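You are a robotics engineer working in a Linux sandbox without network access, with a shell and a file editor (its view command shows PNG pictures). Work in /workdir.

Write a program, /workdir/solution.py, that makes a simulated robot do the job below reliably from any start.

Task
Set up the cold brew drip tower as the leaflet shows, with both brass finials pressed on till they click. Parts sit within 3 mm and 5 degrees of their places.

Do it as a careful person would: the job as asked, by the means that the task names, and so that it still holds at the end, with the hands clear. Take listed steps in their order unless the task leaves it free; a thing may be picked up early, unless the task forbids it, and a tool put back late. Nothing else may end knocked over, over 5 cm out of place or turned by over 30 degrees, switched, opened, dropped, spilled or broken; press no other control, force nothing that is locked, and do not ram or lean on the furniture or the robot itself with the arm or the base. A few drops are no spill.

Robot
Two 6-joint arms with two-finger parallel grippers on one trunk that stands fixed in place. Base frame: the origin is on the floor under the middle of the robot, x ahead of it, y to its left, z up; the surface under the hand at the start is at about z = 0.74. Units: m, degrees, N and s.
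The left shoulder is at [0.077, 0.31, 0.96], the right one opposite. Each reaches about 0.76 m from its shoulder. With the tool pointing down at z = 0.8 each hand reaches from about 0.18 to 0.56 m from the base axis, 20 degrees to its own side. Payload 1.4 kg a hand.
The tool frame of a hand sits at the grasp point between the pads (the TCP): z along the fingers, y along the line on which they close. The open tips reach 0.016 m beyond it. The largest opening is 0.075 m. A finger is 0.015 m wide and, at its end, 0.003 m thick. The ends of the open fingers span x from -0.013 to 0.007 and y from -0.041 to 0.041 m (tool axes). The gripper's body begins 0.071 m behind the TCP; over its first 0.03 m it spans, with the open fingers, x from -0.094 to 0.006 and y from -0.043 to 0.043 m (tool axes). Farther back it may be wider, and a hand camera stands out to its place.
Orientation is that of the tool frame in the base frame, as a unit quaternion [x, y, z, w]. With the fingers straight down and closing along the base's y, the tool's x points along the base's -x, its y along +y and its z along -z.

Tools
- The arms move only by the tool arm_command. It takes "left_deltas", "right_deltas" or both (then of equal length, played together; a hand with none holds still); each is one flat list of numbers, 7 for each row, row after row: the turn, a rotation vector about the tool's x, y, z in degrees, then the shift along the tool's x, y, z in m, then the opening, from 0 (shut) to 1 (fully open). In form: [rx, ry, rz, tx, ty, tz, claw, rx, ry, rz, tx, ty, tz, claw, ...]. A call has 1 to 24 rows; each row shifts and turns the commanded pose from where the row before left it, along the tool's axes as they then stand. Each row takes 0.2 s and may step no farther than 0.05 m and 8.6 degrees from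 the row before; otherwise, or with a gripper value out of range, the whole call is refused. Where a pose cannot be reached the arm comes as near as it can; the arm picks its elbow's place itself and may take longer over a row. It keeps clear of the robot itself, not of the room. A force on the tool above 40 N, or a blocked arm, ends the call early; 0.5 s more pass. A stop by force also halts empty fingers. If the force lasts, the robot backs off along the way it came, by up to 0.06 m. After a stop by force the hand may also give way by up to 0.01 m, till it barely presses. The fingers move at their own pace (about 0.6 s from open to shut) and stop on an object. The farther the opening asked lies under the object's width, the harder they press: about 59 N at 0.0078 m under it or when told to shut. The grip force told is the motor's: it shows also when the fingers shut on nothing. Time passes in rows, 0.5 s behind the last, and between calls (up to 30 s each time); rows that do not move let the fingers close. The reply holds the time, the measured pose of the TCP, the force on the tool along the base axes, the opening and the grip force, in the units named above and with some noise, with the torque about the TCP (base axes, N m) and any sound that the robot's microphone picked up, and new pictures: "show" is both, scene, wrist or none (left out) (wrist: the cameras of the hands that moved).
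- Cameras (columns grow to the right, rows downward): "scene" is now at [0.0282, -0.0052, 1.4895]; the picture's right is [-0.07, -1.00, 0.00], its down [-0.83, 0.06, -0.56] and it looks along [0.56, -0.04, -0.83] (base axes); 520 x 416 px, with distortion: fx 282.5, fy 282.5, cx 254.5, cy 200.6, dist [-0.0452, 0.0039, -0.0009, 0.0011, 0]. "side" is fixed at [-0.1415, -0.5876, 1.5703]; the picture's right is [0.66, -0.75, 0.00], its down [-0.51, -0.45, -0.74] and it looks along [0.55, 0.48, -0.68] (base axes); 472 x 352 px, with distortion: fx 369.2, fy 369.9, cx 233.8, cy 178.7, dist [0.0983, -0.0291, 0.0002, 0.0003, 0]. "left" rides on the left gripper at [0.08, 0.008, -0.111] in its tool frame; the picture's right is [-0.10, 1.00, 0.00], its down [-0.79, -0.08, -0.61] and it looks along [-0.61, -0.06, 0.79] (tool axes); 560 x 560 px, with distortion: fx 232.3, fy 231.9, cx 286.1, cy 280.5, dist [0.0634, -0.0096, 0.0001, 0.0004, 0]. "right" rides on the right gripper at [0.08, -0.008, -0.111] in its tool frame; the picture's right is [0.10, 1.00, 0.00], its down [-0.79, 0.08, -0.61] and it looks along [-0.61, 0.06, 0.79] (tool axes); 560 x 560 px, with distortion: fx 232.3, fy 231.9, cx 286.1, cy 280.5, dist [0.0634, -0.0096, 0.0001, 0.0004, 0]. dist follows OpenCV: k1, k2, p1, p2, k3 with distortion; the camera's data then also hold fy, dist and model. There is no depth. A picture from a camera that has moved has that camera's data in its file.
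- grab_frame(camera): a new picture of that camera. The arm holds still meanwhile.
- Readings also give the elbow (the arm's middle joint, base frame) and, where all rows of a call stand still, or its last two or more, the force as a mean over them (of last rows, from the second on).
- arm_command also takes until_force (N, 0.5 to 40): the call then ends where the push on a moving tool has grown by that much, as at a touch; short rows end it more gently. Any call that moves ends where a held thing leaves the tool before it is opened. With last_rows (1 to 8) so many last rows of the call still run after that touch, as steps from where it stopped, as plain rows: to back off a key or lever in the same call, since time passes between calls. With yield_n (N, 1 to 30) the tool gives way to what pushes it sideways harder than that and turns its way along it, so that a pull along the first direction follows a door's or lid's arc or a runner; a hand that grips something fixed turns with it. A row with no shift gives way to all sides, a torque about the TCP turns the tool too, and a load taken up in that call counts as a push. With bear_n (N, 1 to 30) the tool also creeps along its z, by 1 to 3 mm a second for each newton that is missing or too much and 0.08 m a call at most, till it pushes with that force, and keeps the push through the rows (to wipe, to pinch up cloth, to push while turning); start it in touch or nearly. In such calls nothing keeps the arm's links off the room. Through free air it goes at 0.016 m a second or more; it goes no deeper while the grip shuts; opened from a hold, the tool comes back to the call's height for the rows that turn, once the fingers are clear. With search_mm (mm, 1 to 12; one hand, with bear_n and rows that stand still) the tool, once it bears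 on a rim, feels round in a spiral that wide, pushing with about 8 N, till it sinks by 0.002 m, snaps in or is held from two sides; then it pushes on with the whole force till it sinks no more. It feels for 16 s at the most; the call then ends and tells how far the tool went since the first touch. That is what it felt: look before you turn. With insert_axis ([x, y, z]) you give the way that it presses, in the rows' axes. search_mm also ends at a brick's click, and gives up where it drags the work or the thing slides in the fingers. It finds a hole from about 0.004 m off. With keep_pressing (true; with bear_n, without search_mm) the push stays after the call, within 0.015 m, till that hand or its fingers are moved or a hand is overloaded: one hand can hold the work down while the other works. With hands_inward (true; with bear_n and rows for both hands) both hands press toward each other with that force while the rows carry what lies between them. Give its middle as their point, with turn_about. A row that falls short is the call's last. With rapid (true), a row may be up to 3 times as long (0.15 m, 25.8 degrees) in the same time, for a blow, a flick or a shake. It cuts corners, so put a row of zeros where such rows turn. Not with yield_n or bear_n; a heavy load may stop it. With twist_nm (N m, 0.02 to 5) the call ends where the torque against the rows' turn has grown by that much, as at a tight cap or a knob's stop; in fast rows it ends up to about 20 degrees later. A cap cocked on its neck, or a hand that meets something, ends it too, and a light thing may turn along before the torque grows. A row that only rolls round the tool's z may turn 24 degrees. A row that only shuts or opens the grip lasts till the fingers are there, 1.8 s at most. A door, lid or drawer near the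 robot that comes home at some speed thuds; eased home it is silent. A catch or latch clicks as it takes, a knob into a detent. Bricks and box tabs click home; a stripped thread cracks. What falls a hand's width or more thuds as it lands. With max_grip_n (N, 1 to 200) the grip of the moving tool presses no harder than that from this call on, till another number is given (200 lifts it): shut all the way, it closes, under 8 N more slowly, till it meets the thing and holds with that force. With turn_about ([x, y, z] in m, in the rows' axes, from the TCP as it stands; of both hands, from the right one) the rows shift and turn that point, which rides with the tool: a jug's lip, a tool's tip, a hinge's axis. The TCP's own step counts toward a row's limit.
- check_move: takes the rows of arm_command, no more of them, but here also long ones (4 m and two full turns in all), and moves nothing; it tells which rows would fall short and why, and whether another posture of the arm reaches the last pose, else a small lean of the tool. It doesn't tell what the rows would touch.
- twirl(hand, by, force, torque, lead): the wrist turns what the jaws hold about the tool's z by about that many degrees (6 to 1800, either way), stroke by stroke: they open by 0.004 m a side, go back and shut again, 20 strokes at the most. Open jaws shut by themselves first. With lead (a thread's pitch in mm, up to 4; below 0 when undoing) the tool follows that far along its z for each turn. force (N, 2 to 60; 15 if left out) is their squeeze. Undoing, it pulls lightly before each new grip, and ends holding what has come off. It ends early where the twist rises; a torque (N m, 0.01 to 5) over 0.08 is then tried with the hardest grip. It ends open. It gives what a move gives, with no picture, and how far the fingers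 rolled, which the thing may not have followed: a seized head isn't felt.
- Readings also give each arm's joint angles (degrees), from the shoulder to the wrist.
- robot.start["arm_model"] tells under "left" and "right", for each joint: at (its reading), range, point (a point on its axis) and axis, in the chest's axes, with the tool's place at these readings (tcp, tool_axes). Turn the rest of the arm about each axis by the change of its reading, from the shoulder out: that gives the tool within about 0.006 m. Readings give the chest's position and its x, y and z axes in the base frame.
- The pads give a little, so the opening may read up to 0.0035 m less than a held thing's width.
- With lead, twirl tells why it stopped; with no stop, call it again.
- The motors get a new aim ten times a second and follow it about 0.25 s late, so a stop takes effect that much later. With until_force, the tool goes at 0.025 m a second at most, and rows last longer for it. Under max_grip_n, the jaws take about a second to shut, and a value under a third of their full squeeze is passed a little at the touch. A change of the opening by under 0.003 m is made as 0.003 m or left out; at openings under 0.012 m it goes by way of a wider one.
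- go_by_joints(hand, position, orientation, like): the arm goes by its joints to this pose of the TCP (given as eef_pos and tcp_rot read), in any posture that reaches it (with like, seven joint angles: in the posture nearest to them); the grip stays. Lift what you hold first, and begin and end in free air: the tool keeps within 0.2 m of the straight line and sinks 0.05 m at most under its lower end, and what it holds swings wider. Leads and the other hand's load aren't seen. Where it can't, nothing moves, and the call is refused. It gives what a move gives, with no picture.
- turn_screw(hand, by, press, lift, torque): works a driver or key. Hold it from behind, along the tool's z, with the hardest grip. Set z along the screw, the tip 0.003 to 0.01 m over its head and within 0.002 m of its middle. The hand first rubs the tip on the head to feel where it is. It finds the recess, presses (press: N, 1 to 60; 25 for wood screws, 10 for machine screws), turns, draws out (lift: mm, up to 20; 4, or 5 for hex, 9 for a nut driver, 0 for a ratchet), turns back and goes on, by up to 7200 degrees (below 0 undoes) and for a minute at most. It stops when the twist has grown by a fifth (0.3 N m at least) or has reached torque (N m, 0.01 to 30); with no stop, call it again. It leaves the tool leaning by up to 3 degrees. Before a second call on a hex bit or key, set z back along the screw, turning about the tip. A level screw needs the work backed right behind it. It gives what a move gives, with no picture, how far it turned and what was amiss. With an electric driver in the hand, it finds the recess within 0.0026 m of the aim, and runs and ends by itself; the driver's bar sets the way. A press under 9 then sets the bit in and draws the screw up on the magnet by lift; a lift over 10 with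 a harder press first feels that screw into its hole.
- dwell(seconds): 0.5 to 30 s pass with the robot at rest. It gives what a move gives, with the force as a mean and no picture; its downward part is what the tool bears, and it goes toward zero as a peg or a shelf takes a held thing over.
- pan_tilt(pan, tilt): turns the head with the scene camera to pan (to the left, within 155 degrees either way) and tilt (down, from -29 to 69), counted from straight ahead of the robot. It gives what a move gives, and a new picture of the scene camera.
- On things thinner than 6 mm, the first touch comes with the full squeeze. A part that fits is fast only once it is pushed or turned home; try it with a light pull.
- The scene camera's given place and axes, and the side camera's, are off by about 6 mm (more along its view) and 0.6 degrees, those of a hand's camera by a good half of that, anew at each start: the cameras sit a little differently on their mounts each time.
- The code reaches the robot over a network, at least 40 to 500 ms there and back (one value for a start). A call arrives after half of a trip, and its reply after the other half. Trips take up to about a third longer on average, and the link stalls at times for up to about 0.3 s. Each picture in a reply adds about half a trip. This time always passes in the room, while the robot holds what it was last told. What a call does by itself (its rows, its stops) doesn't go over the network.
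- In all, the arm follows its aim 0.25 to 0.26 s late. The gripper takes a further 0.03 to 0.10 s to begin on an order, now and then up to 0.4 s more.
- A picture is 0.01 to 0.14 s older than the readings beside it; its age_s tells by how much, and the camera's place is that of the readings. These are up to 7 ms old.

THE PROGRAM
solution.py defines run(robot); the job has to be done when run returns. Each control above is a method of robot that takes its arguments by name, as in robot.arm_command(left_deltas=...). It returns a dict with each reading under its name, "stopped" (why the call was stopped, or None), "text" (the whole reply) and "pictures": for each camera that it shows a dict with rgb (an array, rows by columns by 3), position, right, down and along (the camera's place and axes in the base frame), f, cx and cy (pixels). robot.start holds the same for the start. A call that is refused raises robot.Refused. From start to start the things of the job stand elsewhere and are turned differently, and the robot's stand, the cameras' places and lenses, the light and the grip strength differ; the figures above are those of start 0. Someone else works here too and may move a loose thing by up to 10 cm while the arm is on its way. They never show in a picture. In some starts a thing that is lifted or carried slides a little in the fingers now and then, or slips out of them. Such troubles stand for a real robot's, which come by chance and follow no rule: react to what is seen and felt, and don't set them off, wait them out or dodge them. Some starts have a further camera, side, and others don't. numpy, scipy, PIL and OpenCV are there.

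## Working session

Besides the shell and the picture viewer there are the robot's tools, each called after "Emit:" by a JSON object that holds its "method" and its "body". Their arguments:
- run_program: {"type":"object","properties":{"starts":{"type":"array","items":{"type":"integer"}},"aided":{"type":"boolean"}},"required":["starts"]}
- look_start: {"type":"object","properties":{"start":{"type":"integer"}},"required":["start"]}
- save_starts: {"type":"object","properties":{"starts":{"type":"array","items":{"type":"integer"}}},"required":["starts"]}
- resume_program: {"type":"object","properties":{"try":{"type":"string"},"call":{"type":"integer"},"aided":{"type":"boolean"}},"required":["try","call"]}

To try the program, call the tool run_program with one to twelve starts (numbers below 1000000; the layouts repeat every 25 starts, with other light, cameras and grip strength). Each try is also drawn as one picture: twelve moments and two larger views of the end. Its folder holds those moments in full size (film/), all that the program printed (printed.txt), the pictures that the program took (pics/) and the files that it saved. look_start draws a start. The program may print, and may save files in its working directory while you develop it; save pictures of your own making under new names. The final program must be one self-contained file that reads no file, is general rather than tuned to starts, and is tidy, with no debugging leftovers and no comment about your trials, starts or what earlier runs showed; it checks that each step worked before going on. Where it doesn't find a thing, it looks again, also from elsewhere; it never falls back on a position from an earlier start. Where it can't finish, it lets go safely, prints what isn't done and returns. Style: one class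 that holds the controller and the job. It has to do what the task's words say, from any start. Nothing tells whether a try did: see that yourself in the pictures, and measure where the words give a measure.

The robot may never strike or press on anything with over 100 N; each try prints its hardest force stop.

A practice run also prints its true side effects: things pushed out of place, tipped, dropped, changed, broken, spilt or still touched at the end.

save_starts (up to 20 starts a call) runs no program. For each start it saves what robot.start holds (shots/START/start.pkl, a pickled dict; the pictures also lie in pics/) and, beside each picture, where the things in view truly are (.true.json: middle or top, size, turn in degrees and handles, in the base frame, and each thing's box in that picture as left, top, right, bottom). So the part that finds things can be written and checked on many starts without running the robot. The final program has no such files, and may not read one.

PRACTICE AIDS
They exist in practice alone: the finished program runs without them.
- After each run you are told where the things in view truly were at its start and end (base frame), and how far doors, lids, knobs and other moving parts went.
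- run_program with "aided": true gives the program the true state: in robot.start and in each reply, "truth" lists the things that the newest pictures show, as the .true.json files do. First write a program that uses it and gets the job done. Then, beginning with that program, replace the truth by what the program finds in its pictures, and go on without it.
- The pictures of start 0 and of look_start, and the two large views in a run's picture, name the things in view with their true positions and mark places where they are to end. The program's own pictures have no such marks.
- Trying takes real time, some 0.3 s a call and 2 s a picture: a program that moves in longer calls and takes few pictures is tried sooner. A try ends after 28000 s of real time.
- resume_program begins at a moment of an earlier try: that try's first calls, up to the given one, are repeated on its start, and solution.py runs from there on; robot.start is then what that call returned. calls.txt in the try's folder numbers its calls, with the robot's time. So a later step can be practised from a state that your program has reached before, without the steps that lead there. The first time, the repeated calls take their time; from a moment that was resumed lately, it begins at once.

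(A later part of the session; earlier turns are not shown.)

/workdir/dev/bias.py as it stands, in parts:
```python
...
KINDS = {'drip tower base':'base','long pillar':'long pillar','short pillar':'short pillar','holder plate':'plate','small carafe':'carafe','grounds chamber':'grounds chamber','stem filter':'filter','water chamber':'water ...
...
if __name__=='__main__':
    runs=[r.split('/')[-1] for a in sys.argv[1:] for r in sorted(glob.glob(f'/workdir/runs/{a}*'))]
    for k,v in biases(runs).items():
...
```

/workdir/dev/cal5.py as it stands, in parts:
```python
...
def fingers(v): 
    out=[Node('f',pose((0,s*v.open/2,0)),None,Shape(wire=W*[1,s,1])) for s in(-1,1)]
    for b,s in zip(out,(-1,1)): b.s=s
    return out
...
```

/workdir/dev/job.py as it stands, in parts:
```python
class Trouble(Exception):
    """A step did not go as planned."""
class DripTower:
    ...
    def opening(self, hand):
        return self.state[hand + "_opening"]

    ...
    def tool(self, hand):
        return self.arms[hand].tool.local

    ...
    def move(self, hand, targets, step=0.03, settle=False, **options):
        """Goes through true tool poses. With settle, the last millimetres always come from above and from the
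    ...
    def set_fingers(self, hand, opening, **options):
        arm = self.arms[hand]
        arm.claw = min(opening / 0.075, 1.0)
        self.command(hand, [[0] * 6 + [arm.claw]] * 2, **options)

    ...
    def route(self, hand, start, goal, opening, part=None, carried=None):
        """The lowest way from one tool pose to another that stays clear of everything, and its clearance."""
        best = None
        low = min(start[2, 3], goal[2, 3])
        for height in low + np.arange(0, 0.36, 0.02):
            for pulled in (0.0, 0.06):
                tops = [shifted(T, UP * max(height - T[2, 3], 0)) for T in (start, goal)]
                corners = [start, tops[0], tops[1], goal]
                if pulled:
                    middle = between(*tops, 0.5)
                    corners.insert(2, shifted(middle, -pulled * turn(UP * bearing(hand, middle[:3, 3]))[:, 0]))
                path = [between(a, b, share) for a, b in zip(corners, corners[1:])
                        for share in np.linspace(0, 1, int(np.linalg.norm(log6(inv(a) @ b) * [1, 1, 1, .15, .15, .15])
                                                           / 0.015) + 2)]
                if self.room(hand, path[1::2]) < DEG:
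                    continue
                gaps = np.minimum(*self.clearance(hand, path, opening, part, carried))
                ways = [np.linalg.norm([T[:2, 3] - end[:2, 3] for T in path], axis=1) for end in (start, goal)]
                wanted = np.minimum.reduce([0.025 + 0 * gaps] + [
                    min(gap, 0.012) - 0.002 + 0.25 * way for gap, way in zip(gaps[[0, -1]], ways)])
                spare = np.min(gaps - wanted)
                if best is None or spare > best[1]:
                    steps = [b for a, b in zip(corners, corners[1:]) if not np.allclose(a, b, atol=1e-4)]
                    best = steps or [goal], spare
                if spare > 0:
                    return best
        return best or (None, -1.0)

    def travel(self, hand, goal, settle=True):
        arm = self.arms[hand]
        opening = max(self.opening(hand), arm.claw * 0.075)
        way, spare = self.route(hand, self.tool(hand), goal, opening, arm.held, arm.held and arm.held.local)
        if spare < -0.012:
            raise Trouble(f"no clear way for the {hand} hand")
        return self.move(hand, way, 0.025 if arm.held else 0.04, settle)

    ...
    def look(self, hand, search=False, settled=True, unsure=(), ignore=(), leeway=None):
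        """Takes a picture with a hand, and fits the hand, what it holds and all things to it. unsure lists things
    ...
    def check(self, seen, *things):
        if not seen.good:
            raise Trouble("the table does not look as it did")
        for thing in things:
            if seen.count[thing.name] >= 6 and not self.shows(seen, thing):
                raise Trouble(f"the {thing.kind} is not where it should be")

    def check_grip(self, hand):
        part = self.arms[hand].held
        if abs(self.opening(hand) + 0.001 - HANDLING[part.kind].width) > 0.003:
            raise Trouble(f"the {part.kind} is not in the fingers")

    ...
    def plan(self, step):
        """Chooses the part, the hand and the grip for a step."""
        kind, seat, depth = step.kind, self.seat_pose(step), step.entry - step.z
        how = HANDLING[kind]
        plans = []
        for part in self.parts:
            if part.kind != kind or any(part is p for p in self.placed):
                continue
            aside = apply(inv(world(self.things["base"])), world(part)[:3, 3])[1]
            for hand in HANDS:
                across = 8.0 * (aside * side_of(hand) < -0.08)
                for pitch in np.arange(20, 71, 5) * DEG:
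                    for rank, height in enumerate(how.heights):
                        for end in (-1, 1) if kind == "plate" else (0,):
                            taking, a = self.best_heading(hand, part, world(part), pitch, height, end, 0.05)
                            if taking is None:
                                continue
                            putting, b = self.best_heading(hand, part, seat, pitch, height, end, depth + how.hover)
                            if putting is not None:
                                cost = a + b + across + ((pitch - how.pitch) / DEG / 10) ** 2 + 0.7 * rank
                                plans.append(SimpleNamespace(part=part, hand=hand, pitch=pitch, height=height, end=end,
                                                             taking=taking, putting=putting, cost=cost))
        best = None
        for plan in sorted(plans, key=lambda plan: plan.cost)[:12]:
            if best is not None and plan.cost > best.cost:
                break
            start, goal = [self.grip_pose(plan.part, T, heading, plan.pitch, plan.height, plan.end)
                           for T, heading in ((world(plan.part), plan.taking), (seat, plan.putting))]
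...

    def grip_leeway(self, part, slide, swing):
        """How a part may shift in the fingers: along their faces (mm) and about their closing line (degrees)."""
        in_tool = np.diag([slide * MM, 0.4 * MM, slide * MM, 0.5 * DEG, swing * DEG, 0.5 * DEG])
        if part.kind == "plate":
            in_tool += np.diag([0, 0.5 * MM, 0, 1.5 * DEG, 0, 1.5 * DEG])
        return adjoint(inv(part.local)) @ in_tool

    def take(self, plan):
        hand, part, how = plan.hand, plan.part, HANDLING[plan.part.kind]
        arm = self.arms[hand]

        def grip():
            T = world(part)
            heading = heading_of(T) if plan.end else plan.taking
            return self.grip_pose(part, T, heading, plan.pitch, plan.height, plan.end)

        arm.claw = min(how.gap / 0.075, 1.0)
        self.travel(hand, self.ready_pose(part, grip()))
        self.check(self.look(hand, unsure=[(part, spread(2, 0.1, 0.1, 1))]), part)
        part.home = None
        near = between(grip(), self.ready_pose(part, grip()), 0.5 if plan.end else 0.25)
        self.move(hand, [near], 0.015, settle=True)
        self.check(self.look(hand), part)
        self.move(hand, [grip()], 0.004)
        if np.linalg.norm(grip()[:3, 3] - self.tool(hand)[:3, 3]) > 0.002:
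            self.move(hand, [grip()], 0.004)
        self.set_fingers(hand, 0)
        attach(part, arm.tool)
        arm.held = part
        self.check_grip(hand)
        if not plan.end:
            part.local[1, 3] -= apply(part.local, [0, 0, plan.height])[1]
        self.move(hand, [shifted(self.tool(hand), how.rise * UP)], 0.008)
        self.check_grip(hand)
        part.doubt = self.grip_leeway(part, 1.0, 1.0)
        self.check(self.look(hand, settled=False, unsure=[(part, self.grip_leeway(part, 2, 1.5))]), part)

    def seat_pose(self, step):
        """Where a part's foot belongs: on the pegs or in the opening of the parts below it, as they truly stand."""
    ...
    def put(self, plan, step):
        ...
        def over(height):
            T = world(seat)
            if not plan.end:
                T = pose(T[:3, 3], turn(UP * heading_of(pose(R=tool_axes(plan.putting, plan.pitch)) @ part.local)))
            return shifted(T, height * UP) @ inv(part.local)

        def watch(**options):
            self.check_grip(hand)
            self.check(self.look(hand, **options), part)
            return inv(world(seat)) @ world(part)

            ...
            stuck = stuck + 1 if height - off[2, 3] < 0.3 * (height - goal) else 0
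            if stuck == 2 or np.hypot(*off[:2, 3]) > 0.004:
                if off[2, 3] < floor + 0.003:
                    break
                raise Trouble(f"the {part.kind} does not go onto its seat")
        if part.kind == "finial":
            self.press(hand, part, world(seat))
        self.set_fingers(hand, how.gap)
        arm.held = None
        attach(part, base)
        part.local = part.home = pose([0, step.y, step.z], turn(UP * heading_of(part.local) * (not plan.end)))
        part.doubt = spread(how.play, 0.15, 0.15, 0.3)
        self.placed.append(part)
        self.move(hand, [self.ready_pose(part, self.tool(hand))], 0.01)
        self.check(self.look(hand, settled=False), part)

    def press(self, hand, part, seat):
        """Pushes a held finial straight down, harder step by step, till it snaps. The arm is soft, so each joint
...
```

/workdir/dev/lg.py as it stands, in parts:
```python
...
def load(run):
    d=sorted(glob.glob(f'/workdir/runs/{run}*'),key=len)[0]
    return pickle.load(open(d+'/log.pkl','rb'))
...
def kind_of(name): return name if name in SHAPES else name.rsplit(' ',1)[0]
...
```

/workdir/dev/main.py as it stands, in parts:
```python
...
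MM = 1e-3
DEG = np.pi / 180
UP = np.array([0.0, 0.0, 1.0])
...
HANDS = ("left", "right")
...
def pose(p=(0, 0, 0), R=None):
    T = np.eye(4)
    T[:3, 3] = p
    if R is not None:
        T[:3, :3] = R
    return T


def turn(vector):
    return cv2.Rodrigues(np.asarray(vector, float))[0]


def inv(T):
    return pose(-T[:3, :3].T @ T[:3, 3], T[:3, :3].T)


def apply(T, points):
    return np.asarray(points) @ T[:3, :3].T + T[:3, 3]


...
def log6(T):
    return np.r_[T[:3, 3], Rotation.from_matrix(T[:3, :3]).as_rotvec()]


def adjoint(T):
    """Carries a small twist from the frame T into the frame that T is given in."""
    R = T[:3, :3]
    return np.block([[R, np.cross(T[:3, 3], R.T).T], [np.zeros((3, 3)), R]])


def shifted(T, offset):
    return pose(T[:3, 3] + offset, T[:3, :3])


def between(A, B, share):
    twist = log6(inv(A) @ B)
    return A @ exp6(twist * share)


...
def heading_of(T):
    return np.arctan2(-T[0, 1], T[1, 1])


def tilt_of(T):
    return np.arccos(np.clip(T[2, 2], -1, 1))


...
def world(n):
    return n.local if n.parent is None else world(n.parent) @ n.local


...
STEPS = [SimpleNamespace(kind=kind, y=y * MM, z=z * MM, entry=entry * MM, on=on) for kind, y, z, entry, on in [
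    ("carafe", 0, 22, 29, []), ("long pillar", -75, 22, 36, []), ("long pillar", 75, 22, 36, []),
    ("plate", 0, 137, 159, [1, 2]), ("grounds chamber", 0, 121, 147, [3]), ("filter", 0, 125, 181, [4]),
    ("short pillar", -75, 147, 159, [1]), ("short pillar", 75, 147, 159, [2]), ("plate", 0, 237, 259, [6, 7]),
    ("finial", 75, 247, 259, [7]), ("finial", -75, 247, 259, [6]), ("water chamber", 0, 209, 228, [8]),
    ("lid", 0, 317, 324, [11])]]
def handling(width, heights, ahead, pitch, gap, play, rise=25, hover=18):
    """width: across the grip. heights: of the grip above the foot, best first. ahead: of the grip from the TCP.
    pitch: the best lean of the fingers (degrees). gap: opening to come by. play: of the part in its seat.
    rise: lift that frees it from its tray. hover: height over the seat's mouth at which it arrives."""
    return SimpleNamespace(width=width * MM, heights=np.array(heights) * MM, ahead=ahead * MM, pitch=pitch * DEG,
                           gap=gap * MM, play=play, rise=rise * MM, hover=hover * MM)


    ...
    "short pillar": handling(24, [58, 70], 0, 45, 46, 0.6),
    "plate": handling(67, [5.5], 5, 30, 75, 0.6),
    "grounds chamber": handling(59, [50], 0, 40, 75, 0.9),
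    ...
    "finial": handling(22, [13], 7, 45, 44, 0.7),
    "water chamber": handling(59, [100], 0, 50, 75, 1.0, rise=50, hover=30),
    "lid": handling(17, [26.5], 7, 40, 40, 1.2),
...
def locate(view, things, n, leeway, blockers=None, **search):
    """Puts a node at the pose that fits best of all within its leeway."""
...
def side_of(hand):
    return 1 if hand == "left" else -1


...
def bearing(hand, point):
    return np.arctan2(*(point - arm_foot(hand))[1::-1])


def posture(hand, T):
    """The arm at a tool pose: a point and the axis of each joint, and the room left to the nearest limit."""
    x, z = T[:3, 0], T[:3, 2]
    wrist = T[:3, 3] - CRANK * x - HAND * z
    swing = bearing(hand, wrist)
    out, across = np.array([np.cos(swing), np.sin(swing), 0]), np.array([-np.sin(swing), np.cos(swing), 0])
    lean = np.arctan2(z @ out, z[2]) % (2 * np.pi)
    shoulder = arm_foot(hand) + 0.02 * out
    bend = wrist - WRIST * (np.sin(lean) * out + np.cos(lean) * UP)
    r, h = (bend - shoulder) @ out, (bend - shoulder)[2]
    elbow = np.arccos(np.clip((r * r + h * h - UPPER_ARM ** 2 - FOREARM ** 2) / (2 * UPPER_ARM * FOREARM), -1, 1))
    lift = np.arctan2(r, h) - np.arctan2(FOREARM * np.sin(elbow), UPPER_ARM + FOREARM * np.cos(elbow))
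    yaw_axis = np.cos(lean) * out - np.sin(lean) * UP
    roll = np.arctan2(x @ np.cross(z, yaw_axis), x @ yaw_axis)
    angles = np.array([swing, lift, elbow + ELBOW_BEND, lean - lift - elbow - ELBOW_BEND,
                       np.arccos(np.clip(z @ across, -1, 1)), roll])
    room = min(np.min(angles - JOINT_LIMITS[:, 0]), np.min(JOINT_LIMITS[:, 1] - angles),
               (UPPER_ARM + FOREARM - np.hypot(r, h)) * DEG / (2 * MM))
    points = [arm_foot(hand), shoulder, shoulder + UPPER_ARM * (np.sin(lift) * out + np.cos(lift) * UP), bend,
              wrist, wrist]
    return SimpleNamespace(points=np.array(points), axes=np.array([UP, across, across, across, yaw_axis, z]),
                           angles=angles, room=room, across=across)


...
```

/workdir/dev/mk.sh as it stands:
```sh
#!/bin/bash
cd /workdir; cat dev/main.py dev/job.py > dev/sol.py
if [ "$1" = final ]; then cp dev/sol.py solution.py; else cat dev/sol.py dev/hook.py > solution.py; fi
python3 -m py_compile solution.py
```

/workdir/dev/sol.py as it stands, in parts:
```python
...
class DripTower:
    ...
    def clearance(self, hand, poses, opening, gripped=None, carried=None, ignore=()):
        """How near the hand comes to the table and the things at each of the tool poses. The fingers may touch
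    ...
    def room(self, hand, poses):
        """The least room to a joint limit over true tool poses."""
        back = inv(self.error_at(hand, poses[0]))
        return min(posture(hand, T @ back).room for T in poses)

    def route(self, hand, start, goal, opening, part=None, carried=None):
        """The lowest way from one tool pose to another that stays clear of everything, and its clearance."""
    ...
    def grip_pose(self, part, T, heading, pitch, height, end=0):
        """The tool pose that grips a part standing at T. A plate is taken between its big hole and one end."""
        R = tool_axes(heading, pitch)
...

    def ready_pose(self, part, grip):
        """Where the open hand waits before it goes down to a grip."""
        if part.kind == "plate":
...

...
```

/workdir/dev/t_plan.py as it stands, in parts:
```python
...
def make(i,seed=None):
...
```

View /workdir/v/a.png

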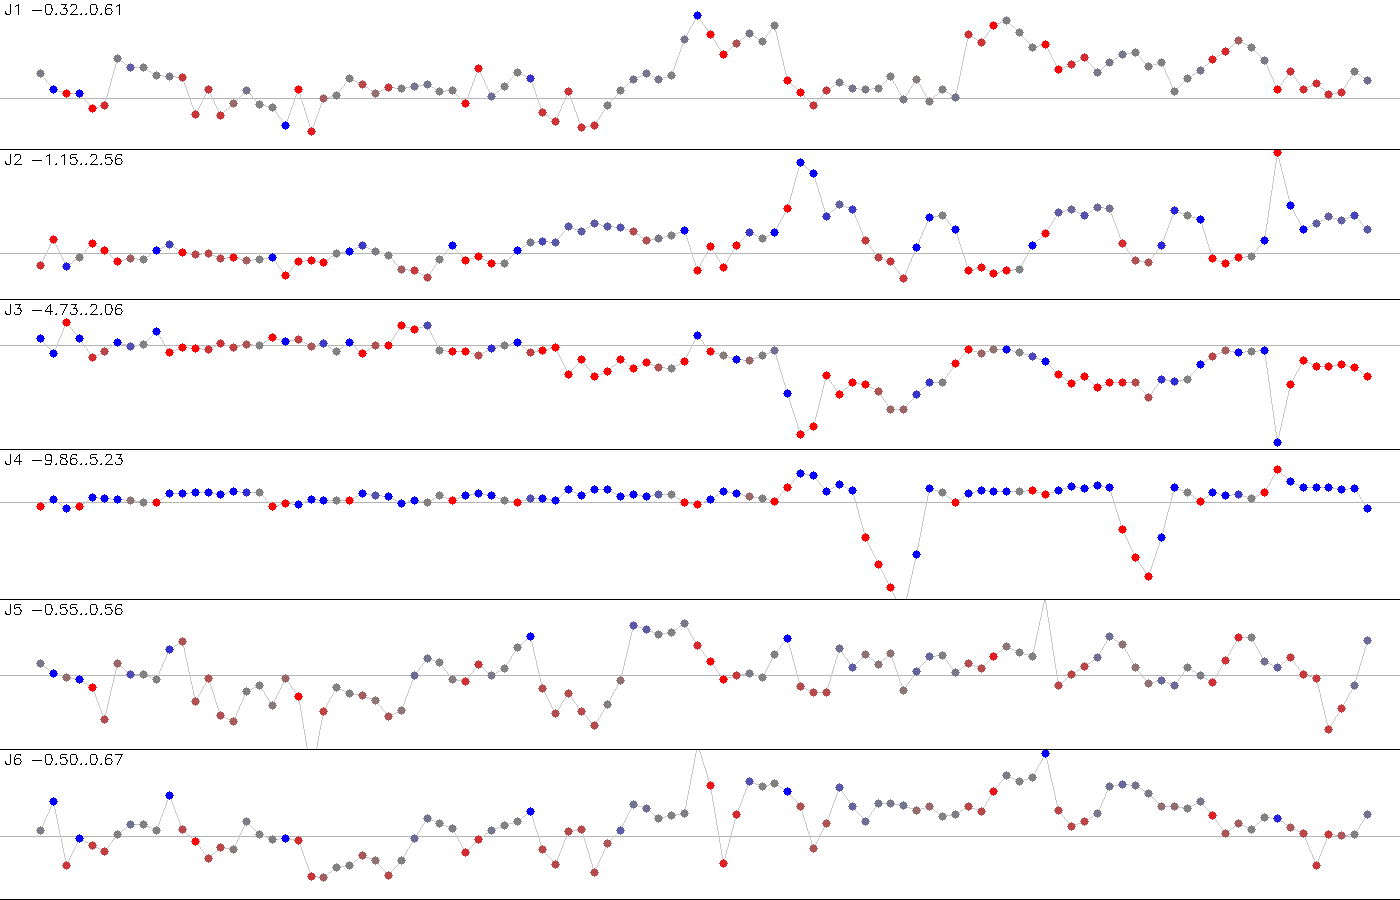

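```bash
cd /workdir; sed -i 's/                           angles=angles, room=room, across=across)/                           room=room, across=across)/' dev/main.py
python3 - <<'E'
s=open('dev/main.py').read()
def rep(a,b):
    global s
    assert s.count(a)==1,(a,s.count(a)); s=s.replace(a,b)
rep('("grounds chamber", 0, 121, 147, [3])','("grounds chamber", 0, 121, 145, [3])')
rep('("water chamber", 0, 209, 228, [8])','("water chamber", 0, 209, 224, [8])')
rep('rise=50, hover=30','rise=50, hover=34')
rep('"plate": handling(67, [5.5], 5, 30, 75, 0.6)','"plate": handling(67, [5.5], 5, 30, 75, 0.6, hover=12)')
open('dev/main.py','w').write(s)
s=open('dev/job.py').read()
rep('''        for part in self.parts:
            if part.kind != kind or any(part is p for p in self.placed):
                continue
            aside = apply(inv(world(self.things["base"])), world(part)[:3, 3])[1]
            for hand in HANDS:
                across = 8.0 * (aside * side_of(hand) < -0.08)
                for pitch in np.arange(20, 71, 5) * DEG:
''','''        spare_parts = [p for p in self.parts if p.kind == kind and all(p is not other for other in self.placed)]
        for part in spare_parts:
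            aside = apply(inv(world(self.things["base"])), world(part)[:3, 3])[1]
            nearer = max(world(p)[0, 3] for p in spare_parts) - world(part)[0, 3]
            for hand in HANDS:
                across = 5.0 * (aside * side_of(hand) < -0.08) + 30 * nearer * (kind == "plate")
                for pitch in (np.arange(20, 41, 2.5) if kind == "plate" else np.arange(20, 71, 5)) * DEG:
                    wedged = (max(pitch / DEG - 35, 0) / 1.5) ** 2 * (kind == "plate")
''')
rep("cost = a + b + across + ((pitch","cost = a + b + across + wedged + ((pitch")
a=s.index("    def grip_leeway"); b=s.index("    def take(")
s=s[:a]+'''    def grip_leeway(self, hand, slide, deep, swing):
        """How the held part may shift in the fingers: across and along the camera's sight (mm), and about their
        closing line (degrees)."""
        arm = self.arms[hand]
        sight = (apply(arm.held.local, arm.held.shape.centre) - arm.camera.local[:3, 3]) * [1, 0, 1]
        sight /= np.linalg.norm(sight)
        in_tool = np.diag([0, 0, 0, 0.5 * DEG, swing * DEG, 0.5 * DEG])
        in_tool[:3, :3] = np.c_[slide * np.cross([0, 1, 0], sight), [0, 0.4, 0], deep * sight] * MM
        if arm.held.kind == "plate":
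            in_tool += np.diag([0, 0.5 * MM, 0, 1.5 * DEG, 0, 1.5 * DEG])
        return adjoint(inv(arm.held.local)) @ in_tool

    def watch(self, hand, **options):
        """Looks with a hand that holds a part, and follows the part if it has slid in the fingers."""
        part = self.arms[hand].held
        self.check_grip(hand)
        seen = self.look(hand, **options)
        if seen.match[part.name] < 0.85 * part.match:
            kept = part.local
            found = locate(seen.view, [part], part, self.grip_leeway(hand, 6, 4, 10), list(self.things.values()))
            if found.mean > seen.match[part.name] + 0.08:
                part.home = part.local
                seen = self.look(hand, **options)
            else:
                part.local = kept
        self.check(seen, part)
        part.match = seen.match[part.name]
        return seen

'''+s[b:]
rep('''        self.set_fingers(hand, 0)
''','''        self.set_fingers(hand, 0, max_grip_n=200)
''')
rep('''        self.check_grip(hand)
        part.doubt = self.grip_leeway(part, 1.0, 1.0)
        self.check(self.look(hand, settled=False, unsure=[(part, self.grip_leeway(part, 2, 1.5))]), part)
''','''        part.home, part.match, part.doubt = part.local, 0.7, self.grip_leeway(hand, 2, 0.7, 1.5)
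        self.watch(hand, settled=False)
        part.home, part.doubt = part.local, self.grip_leeway(hand, 1, 0.15, 1)
''')
a=s.index("        def watch(**options):"); b=s.index("        arm.held = None\n")
s=s[:a]+'''        def offset(**options):
            self.watch(hand, **options)
            return inv(world(seat)) @ world(part)

        def eased(height, share):
            """The pose at a height that makes good only a share of the sideways error, lest it overshoots."""
            goal = over(height)
            T = between(self.tool(hand), goal, share)
            return shifted(T, ((goal @ part.local)[2, 3] - (T @ part.local)[2, 3]) * UP)

        def line_up():
            for share in (1.0, 0.7, 0.7, 0.7):
                seat.local = inv(world(base)) @ self.seat_pose(step)
                self.move(hand, [eased(depth + 0.005, share)], 0.008, settle=True)
                off = offset()
                if np.hypot(*off[:2, 3]) < 0.0008 and tilt_of(off) < 1.2 * DEG:
                    break
            return off[2, 3]

        def lower(height):
            """Goes down in short steps; returns whether the part got to its seat."""
            floor, lag = 0.0025 * (part.kind == "finial"), 0.0
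            while height > floor + 0.002 and lag < 0.004:
                goal = max(min(height, depth + 0.002) - 0.006 + np.clip(lag, 0, 0.003), floor + 0.0008)
                self.move(hand, [eased(goal, 0.5)], 0.003, until_force=15)
                off = offset(settled=False)
                height = off[2, 3]
                lag = max(lag + height - goal, 0)
                if np.hypot(*off[:2, 3]) > 0.004:
                    break
            return height < floor + 0.0035

        self.travel(hand, over(how.hover + depth))
        offset()
        for _ in range(6):
            if lower(line_up()):
                break
            self.move(hand, [eased(depth + 0.008, 0.5)], 0.004)
            offset(settled=False)
        else:
            raise Trouble(f"the {part.kind} does not go onto its seat")
        if part.kind == "finial":
            self.press(hand, part, world(seat))
        self.set_fingers(hand, 0, max_grip_n=6)
        self.set_fingers(hand, self.opening(hand) + 0.004)
        self.set_fingers(hand, how.gap)
'''+s[b:]
open('dev/job.py','w').write(s)
E
dev/mk.sh; (python3 dev/t_plan.py 0 1 2 3 4 5 6 7 8 9 10 11 12 > /tmp/p1.txt &  python3 dev/t_plan.py 13 14 15 16 17 18 19 20 21 22 23 24 > /tmp/p2.txt; wait); cat /tmp/p1.txt /tmp/p2.txt
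```

```text
0  caR40:0 loL45:1 loL45:1 plL30:5 grR40:0 fiR40:2 shL50:0 shL50:0 plL30:5 fiR40:6 fiR40:6 waR50:0 liR40:0 15s
1  caR40:0 loL50:1 loL45:1 plL30:6 grR40:0 fiR40:2 shL55:1 shL50:0 plL40:23 fiR45:6 fiR45:6 waR50:0 liR40:0 20s
2  caR40:0 loL45:1 loL45:1 plL30:4 grR40:0 fiR45:2 shL50:0 shL50:0 plL35:4 fiL45:11 fiR45:6 waR60:1 liR55:7 15s
3  caR40:0 loL45:1 loL45:1 plL30:6 grR40:0 fiR40:2 shL50:0 shL50:0 plL35:10 fiR45:6 fiR40:6 waR50:0 liR40:0 16s
4  caR40:0 loL45:1 loL45:1 plL30:3 grR40:0 fiR45:2 shL50:0 shL50:0 plL30:3 fiL45:11 fiR45:6 waR60:1 liR55:9 15s
5  caR40:0 loL45:1 loL45:1 plL30:4 grR40:0 fiR40:2 shL50:0 shL50:0 plL30:5 fiR40:6 fiR40:6 waR50:0 liR45:1 16s
6  caR40:0 loL45:1 loL45:1 plL30:3 grR40:1 fiR45:2 shL50:0 shL50:0 plL30:3 fiL45:11 fiR45:6 waR60:1 liR55:7 15s
7  caR40:0 loL45:1 loL45:1 plL30:4 grR40:0 fiR40:2 shL50:0 shL50:0 plL35:5 fiR45:6 fiR45:6 waR50:0 liR50:1 15s
8  caR40:0 loL45:1 loL45:1 plL30:3 grR40:0 fiR40:2 shL50:0 shL50:0 plL30:3 fiL45:11 fiR45:6 waR55:0 liR55:7 16s
9  caR40:0 loL50:1 loL45:1 plL30:6 grR40:0 fiR40:2 shL50:0 shL50:0 plL38:13 fiR45:6 fiR45:6 waR50:0 liR40:0 17s
10  caR40:0 loL45:1 loL45:1 plL30:5 grR40:0 fiR40:2 shL50:0 shL50:0 plL30:6 fiR40:6 fiR40:6 waR50:0 liR40:0 15s
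11  caR40:0 loL45:1 loL45:1 plL30:6 grR40:0 fiR40:2 shL50:0 shL50:0 plL32:7 fiR35:7 fiR35:7 waR50:0 liR40:0 15s
12  caR40:0 loL45:1 loL45:1 plL30:4 grR40:0 fiR40:2 shL50:0 shL50:0 plL35:5 fiR45:6 fiR45:6 waR55:0 liR45:1 11s
13  caR40:0 loL45:1 loL45:1 plL30:4 grR40:0 fiR45:2 shL50:0 shL50:0 plL35:5 fiL45:11 fiR45:6 waR55:0 liR55:7 15s
14  caR40:0 loL45:1 loL45:1 plL30:4 grR45:1 fiR40:2 shL50:0 shL50:0 plL35:6 fiR45:6 fiR45:6 waR50:0 liR50:1 14s
15  caR40:0 loL55:2 loL45:1 plR30:15 grR40:0 fiR40:2 shL60:4 shL50:0 [plate NONE] fiR45:6 fiR45:6 waR50:0 liR40:0 17s
16  caR40:0 loL45:1 loL45:1 plL30:8 grR40:0 fiR40:2 shL50:0 shL50:0 plL35:13 fiR40:7 fiR35:8 waR50:0 liR40:0 17s
17  caR40:0 loL50:1 loL45:1 plL30:4 grR40:0 fiR40:2 shL55:1 shL50:0 plL40:19 fiR45:6 fiR45:6 waR50:0 liR45:1 19s
18  caR40:0 loL50:1 loL45:1 plL35:6 grR40:0 fiR40:2 shL55:1 shL50:0 plR30:13 fiR45:6 fiR40:6 waR50:0 liR40:0 15s
19  caR40:0 loL45:1 loL45:1 plL30:4 grR40:0 fiR40:2 shL50:0 shL50:0 plL32:4 fiR45:6 fiR45:6 waR50:0 liR45:1 15s
20  caR40:0 loL45:1 loL45:1 plL30:7 grR40:0 fiR40:2 shL50:0 shL50:0 plL35:11 fiR40:6 fiR40:6 waR50:0 liR40:0 16s
21  caR40:0 loL45:1 loL45:1 plL30:4 grR40:0 fiR40:2 shL50:0 shL50:0 plL35:6 fiR45:6 fiR45:6 waR50:0 liR45:1 14s
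22  caR40:0 loL45:1 loL45:1 plL30:4 grR40:0 fiR40:2 shL50:0 shL50:0 plL30:4 fiR45:6 fiR45:6 waR50:0 liR45:1 15s
23  caR40:0 loL45:1 loL45:1 plL30:5 grR40:0 fiR40:2 shL50:0 shL50:0 plL30:5 fiR40:6 fiR40:6 waR50:0 liR40:0 16s
24  caR40:0 loL50:1 loL45:1 plL30:6 grR40:0 fiR40:2 shL55:1 shL50:0 plR30:13 fiR45:6 fiR45:6 waR50:0 liR40:0 16s
```

```bash
cd /workdir; cat > /tmp/t.py <<'E'
import sys; sys.path.insert(0,'/workdir/dev')
from t_plan import *
def upto(i,k):
    J=make(i)
    order=[6,1,0,5,7,8,3,2,4]
    for step,j in list(zip(STEPS,order))[:k]:
        part=J.parts[j]; part.parent=J.things['base']; part.local=pose([0,step.y,step.z]); J.placed.append(part)
    return J
for i,k,j,hand,end in ((15,3,5,'left',1),(15,8,4,'right',-1),(1,8,4,'right',-1),(17,8,4,'right',-1)):
    J=upto(i,k); part=J.parts[j]; step=STEPS[k]; seat=J.seat_pose(step); print('start',i,k,hand)
    for p in (20,25,30,35,40):
        s=''
        for T,rise in ((world(part),0.05),(seat,0.034)):
            g=J.grip_pose(part,T,heading_of(T),p*DEG,0.0055,end); P=[g,J.ready_pose(part,g),shifted(g,rise*UP)]
            kept,part.local=part.local,inv(world(part.parent))@T
            b,f=J.clearance(hand,P,0.075,part); part.local=kept
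            s+=f' | room {J.room(hand,P)/DEG:.1f} body {b.min()/MM:.0f} fing {f.min()/MM:.0f}'
        start,goal=[J.grip_pose(part,T,heading_of(T),p*DEG,0.0055,end) for T in (world(part),seat)]
        way,spare=J.route(hand,shifted(start,0.025*UP),shifted(goal,0.034*UP),0.067,part,inv(start)@world(part))
        print(p,s,'spare',round(spare/MM))
E
python3 /tmp/t.py
```

```text
start 15 3 left
20  | room 48.1 body 37 fing 6 | room -17.9 body 49 fing 8 spare -1000
25  | room 58.7 body 45 fing 6 | room -11.6 body 49 fing 8 spare -1000
30  | room 69.2 body 37 fing 6 | room -5.2 body 49 fing 8 spare -1000
35  | room 66.4 body 25 fing 6 | room 1.1 body 48 fing 8 spare -17
40  | room 60.7 body 13 fing 6 | room 7.5 body 45 fing 8 spare 3
start 15 8 right
20  | room 25.5 body 50 fing 6 | room 12.9 body 49 fing 8 spare -26
25  | room 32.4 body 53 fing 6 | room 22.7 body 49 fing 8 spare -25
30  | room 39.2 body 52 fing 6 | room 31.7 body 49 fing 8 spare -21
35  | room 45.8 body 48 fing 6 | room 40.2 body 48 fing 8 spare -2
40  | room 52.3 body 38 fing 6 | room 48.6 body 45 fing 8 spare 3
start 1 8 right
20  | room 13.8 body 57 fing 6 | room 10.5 body 49 fing 8 spare -26
25  | room 18.3 body 54 fing 6 | room 20.1 body 49 fing 8 spare -26
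30  | room 22.7 body 52 fing 6 | room 30.0 body 49 fing 8 spare -26
35  | room 26.8 body 48 fing 6 | room 38.8 body 48 fing 8 spare -24
40  | room 30.8 body 38 fing 6 | room 47.3 body 45 fing 8 spare -23
start 17 8 right
20  | room 7.1 body 57 fing 6 | room 8.1 body 49 fing 8 spare -20
25  | room 13.4 body 54 fing 6 | room 17.6 body 49 fing 8 spare -20
30  | room 19.7 body 52 fing 6 | room 26.1 body 49 fing 8 spare -20
35  | room 25.8 body 48 fing 6 | room 34.1 body 48 fing 8 spare -17
40  | room 31.7 body 38 fing 6 | room 42.0 body 45 fing 8 spare -13
```

```bash
cd /workdir; python3 - <<'E'
s=open('dev/job.py').read()
def rep(a,b):
    global s
    assert s.count(a)==1,(a,s.count(a)); s=s.replace(a,b)
rep('''            for pulled in (0.0, 0.06):
                tops = [shifted(T, UP * max(height - T[2, 3], 0)) for T in (start, goal)]
                corners = [start, tops[0], tops[1], goal]
                if pulled:
                    middle = between(*tops, 0.5)
                    corners.insert(2, shifted(middle, -pulled * turn(UP * bearing(hand, middle[:3, 3]))[:, 0]))
''','''            for pulled, climb in ((0, 1), (0.06, 1), (0.06, 0.03), (0.12, 0.03), (0.18, 0.03)):
                tops = [shifted(T, UP * np.clip(height - T[2, 3], 0, climb)) for T in (start, goal)]
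                corners = [start, tops[0], tops[1], goal]
                if pulled:
                    middle = between(*tops, 0.5)
                    inward = -turn(UP * bearing(hand, middle[:3, 3]))[:, 0]
                    corners.insert(2, shifted(middle, pulled * inward + max(height - middle[2, 3], 0) * UP))
''')
open('dev/job.py','w').write(s)
E
dev/mk.sh; (python3 dev/t_plan.py 1 3 9 15 17 20 16 15:1 15:2 17:1 17:2 > /tmp/p1.txt &  python3 dev/t_plan.py 13:1 13:2 13:3 13:4 4:1 4:2 4:3 14:1 14:2 16:1 16:2 > /tmp/p2.txt; wait); cat /tmp/p1.txt /tmp/p2.txt
```

```text
1  caR40:0 loL50:1 loL45:1 plL30:6 grR40:0 fiR40:2 shL50:0 shL50:0 plR30:14 fiR45:6 fiR45:6 waR50:0 liR40:0 22s
3  caR40:0 loL45:1 loL45:1 plL30:6 grR40:0 fiR40:2 shL50:0 shL50:0 plL35:10 fiR45:6 fiR40:6 waR50:0 liR40:0 20s
9  caR40:0 loL50:1 loL45:1 plL30:6 grR40:0 fiR40:2 shL50:0 shL50:0 plL38:13 fiR45:6 fiR45:6 waR50:0 liR40:0 22s
15  caR40:0 loL55:2 loL45:1 plR35:11 grR40:0 fiR40:2 shL60:3 shL50:0 plR30:12 fiR45:6 fiR45:6 waR50:0 liR40:0 22s
17  caR40:0 loL50:1 loL45:1 plL30:4 grR40:0 fiR40:2 shL50:0 shL50:0 plR30:14 fiR45:6 fiR45:6 waR50:0 liR45:1 21s
20  caR40:0 loL45:1 loL45:1 plL30:7 grR40:0 fiR40:2 shL50:0 shL50:0 plL35:11 fiR40:6 fiR40:6 waR50:0 liR40:0 20s
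16  caR40:0 loL45:1 loL45:1 plL30:8 grR40:0 fiR40:2 shL50:0 shL50:0 plL35:13 fiR40:7 fiR35:8 waR50:0 liR40:0 20s
15:1  caR40:0 loL55:2 loL45:1 plR35:11 grR40:0 fiR40:2 shL60:3 shL50:0 plR30:12 fiR45:6 fiR45:6 waR50:0 liR40:0 21s
15:2  caR40:0 loL55:2 loL45:1 plR35:11 grR40:0 fiR40:2 shL60:3 shL50:0 plR30:12 fiR45:6 fiR45:6 waR50:0 liR40:0 23s
17:1  caR40:0 loL50:1 loL45:1 plL32:4 grR40:0 fiR40:2 shL50:0 shL50:0 plR30:14 fiR45:6 fiR45:6 waR50:0 liR45:1 25s
17:2  caR40:0 loL50:1 loL45:1 plL30:4 grR40:0 fiR40:2 shL50:0 shL50:0 plR30:14 fiR45:6 fiR45:6 waR50:0 liR45:1 19s
13:1  caR40:0 loL45:1 loL45:1 plL30:4 grR40:0 fiR45:2 shL50:0 shL50:0 plL35:5 fiL45:11 fiR45:6 waR55:0 liR55:7 20s
13:2  caR40:0 loL45:1 loL45:1 plL30:4 grR40:0 fiR45:2 shL50:0 shL50:0 plL35:5 fiL45:11 fiR45:6 waR55:0 liR55:7 19s
13:3  caR40:0 loL45:1 loL45:1 plL30:4 grR40:0 fiR45:2 shL50:0 shL50:0 plL35:5 fiL45:11 fiR45:6 waR55:0 liR55:7 19s
13:4  caR40:0 loL45:1 loL45:1 plL30:4 grR40:0 fiR45:2 shL50:0 shL50:0 plL35:5 fiL45:11 fiR45:6 waR55:0 liR55:8 19s
4:1  caR40:0 loL45:1 loL45:1 plL30:3 grR40:0 fiR45:2 shL50:0 shL50:0 plL30:3 fiL45:11 fiR45:6 waR60:1 liR55:11 20s
4:2  caR40:0 loL45:1 loL45:1 plL30:3 grR40:0 fiR45:2 shL50:0 shL50:0 plL30:3 fiL45:11 fiR45:6 waR60:1 liR55:16 20s
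4:3  caR40:0 loL45:1 loL45:1 plL30:3 grR40:0 fiR45:2 shL50:0 shL50:0 plL30:3 fiL45:11 fiR45:6 waR60:1 liR55:9 19s
14:1  caR40:0 loL45:1 loL45:1 plL30:4 grR45:1 fiR40:2 shL50:0 shL50:0 plL35:6 fiR45:6 fiR45:6 waR50:0 liR50:1 19s
14:2  caR40:0 loL45:1 loL45:1 plL30:4 grR45:1 fiR40:2 shL50:0 shL50:0 plL35:5 fiR45:6 fiR45:6 waR50:0 liR50:1 19s
16:1  caR40:0 loL45:1 loL45:1 plL30:8 grR40:0 fiR40:2 shL50:0 shL50:0 plR30:14 fiR40:6 fiR35:7 waR50:0 liR40:0 23s
16:2  caR40:0 loL45:1 loL45:1 plL30:8 grR40:0 fiR40:2 shL50:0 shL50:0 plL35:13 fiR40:7 fiR35:7 waR50:0 liR40:0 25s
```

```bash
cd /workdir; cat > dev/sumry.py <<'E'
import sys; sys.path.insert(0,'/workdir/dev')
from lg import *
from bias import KINDS
def events(L):
    prev=None; out=[]; last={}
    for l in L:
        tr=l.get('truth') if l['type']=='look' else (l['rep'].get('truth') if l['type']=='start' else None)
        if not tr: continue
        held=[kind_of(k) for k,(p,T) in l.get('after',{}).items() if p in HANDS and 'camera' not in k]
        for t in tr:
            k=KINDS.get(t['name']); c=np.array(t['centre'])
            if k is None: continue
            olds=last.setdefault(k,[]); d=[np.linalg.norm(c-o) for o in olds]
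            if l['type']!='start' and d and min(d)>0.007 and k not in held and not (l.get('part') and kind_of(l['part'])==k and l['after'][l['part']][0]=='base' and t['tilt']<3):
                out.append(f"#{l['n']} {k} moved {min(d)/MM:.0f}mm to {c.tolist()} tilt {t['tilt']} (job: {l.get('part')})")
            if not d or min(d)>0.002: olds.append(c)
        if l['type']=='look' and l['part'] and l['after'][l['part']][0] in HANDS:
            p=l['part']; T=l['after'][p][1]
            if prev and prev[0]==p:
                d=T@inv(prev[1]); e=log6(d)
                if np.linalg.norm(e[:3])>0.002 or np.linalg.norm(e[3:])>2*DEG: out.append(f"#{l['n']} {p} slid {e[:3]/MM} {e[3:]/DEG}")
            prev=p,T
    return out
for run in [r.split('/')[-1] for a in sys.argv[1:] for r in sorted(glob.glob(f'/workdir/runs/{a}*'))]:
    txt=[l for l in open(f'/workdir/runs/{run}/printed.txt').read().split('\n') if l.strip()]
    plans=[(i,l.split()) for i,l in enumerate(txt) if l.startswith('PLAN')]; s=''
    for (i,w),(j,_) in zip(plans,plans[1:]+[(len(txt),0)]):
        h='L' if 'left' in w else 'R'; s+=f" {w[3][:2]}{h}{w[w.index('pitch')+1]}:{sum(' look ' in l for l in txt[i:j])}"
    print(run,s,'\n   ',' | '.join(l[:150] for l in txt if not l.startswith((' ','PLAN'))))
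    try:
        for e in events(load(run))[:8]: print('     ',e)
    except FileNotFoundError: print('     no log')
E
cat > dev/pl.sh <<'E'
#!/bin/bash
grep -v '^ *$' /workdir/runs/$1*/printed.txt | sed -E 's/ cpu [0-9.]+$//; s/ stop None//; s/\[\]//; s/ chamber//; s/ pillar//' | grep -v "until_force': 15} F" | cut -c1-190
E
chmod +x dev/pl.sh; python3 dev/sumry.py 012; dev/mk.sh
```

```text
012_start0  caR40:11 loL45:8 loL45:8 plL30:8 grR40:9 fiR40:5 
    TROUBLE the table does not look as it did | cpu 30 calls 134
      #121 grounds chamber moved 10mm to [0.436, -0.015, 0.902] tilt 14 (job: grounds chamber 7)
      #123 plate moved 7mm to [0.438, -0.014, 0.894] tilt 10 (job: filter 8)
      #123 grounds chamber moved 13mm to [0.44, -0.005, 0.915] tilt 26 (job: filter 8)
      #132 long pillar moved 9mm to [0.434, 0.068, 0.831] tilt 10 (job: filter 8)
      #132 long pillar moved 7mm to [0.436, -0.086, 0.831] tilt 7 (job: filter 8)
      #132 plate moved 17mm to [0.442, 0.003, 0.893] tilt 9 (job: filter 8)
      #132 grounds chamber moved 17mm to [0.442, 0.012, 0.915] tilt 29 (job: filter 8)
012_start1  caR40:10 loL50:8 loL45:8 plL30:9 grR40:10 fiR40:10 shL55:9 shL50:9 plL45:3 
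    TROUBLE no clear way for the left hand | cpu 39 calls 202
      #118 grounds chamber 7 slid [ 1.7 -0.2 -2. ] [ 0.1  0.5 -0.1]
012_start2  caR40:10 loL45:9 loL45:9 plL30:9 grR40:9 fiR45:14 shL50:8 shL50:8 plL35:9 fiR50:12 fiR45:11 waR60:10 
    TROUBLE the water chamber does not go onto its seat | cpu 46 calls 309
      #307 plate moved 11mm to [0.532, 0.033, 0.983] tilt 2 (job: water chamber 9)
      #307 short pillar moved 9mm to [0.532, -0.043, 0.944] tilt 3 (job: water chamber 9)
      #307 short pillar moved 9mm to [0.529, 0.107, 0.944] tilt 3 (job: water chamber 9)
      #307 finial moved 12mm to [0.532, 0.108, 1.002] tilt 3 (job: water chamber 9)
      #307 finial moved 10mm to [0.534, -0.042, 1.002] tilt 3 (job: water chamber 9)
012_start22  caR40:8 loL45:9 loL45:8 plL30:9 grR40:9 fiR40:10 shL50:10 shL50:8 plL30:9 fiR45:11 fiR45:12 waR50:11 liR45:8 
    DONE | cpu 49 calls 321
      #112 grounds chamber 7 slid [-1.4  0.   1.6] [-0.  -0.4  0. ]
012_start3  caR40:8 loL50:9 loL45:8 plL30:11 grR40:10 
    TROUBLE the grounds chamber is not where it should be | cpu 27 calls 127
      #22 carafe 6 slid [2.7 0.  3. ] [-0.  -0.1  0. ]
      #125 grounds chamber moved 10mm to [0.475, -0.075, 0.906] tilt 32 (job: grounds chamber 7)
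```

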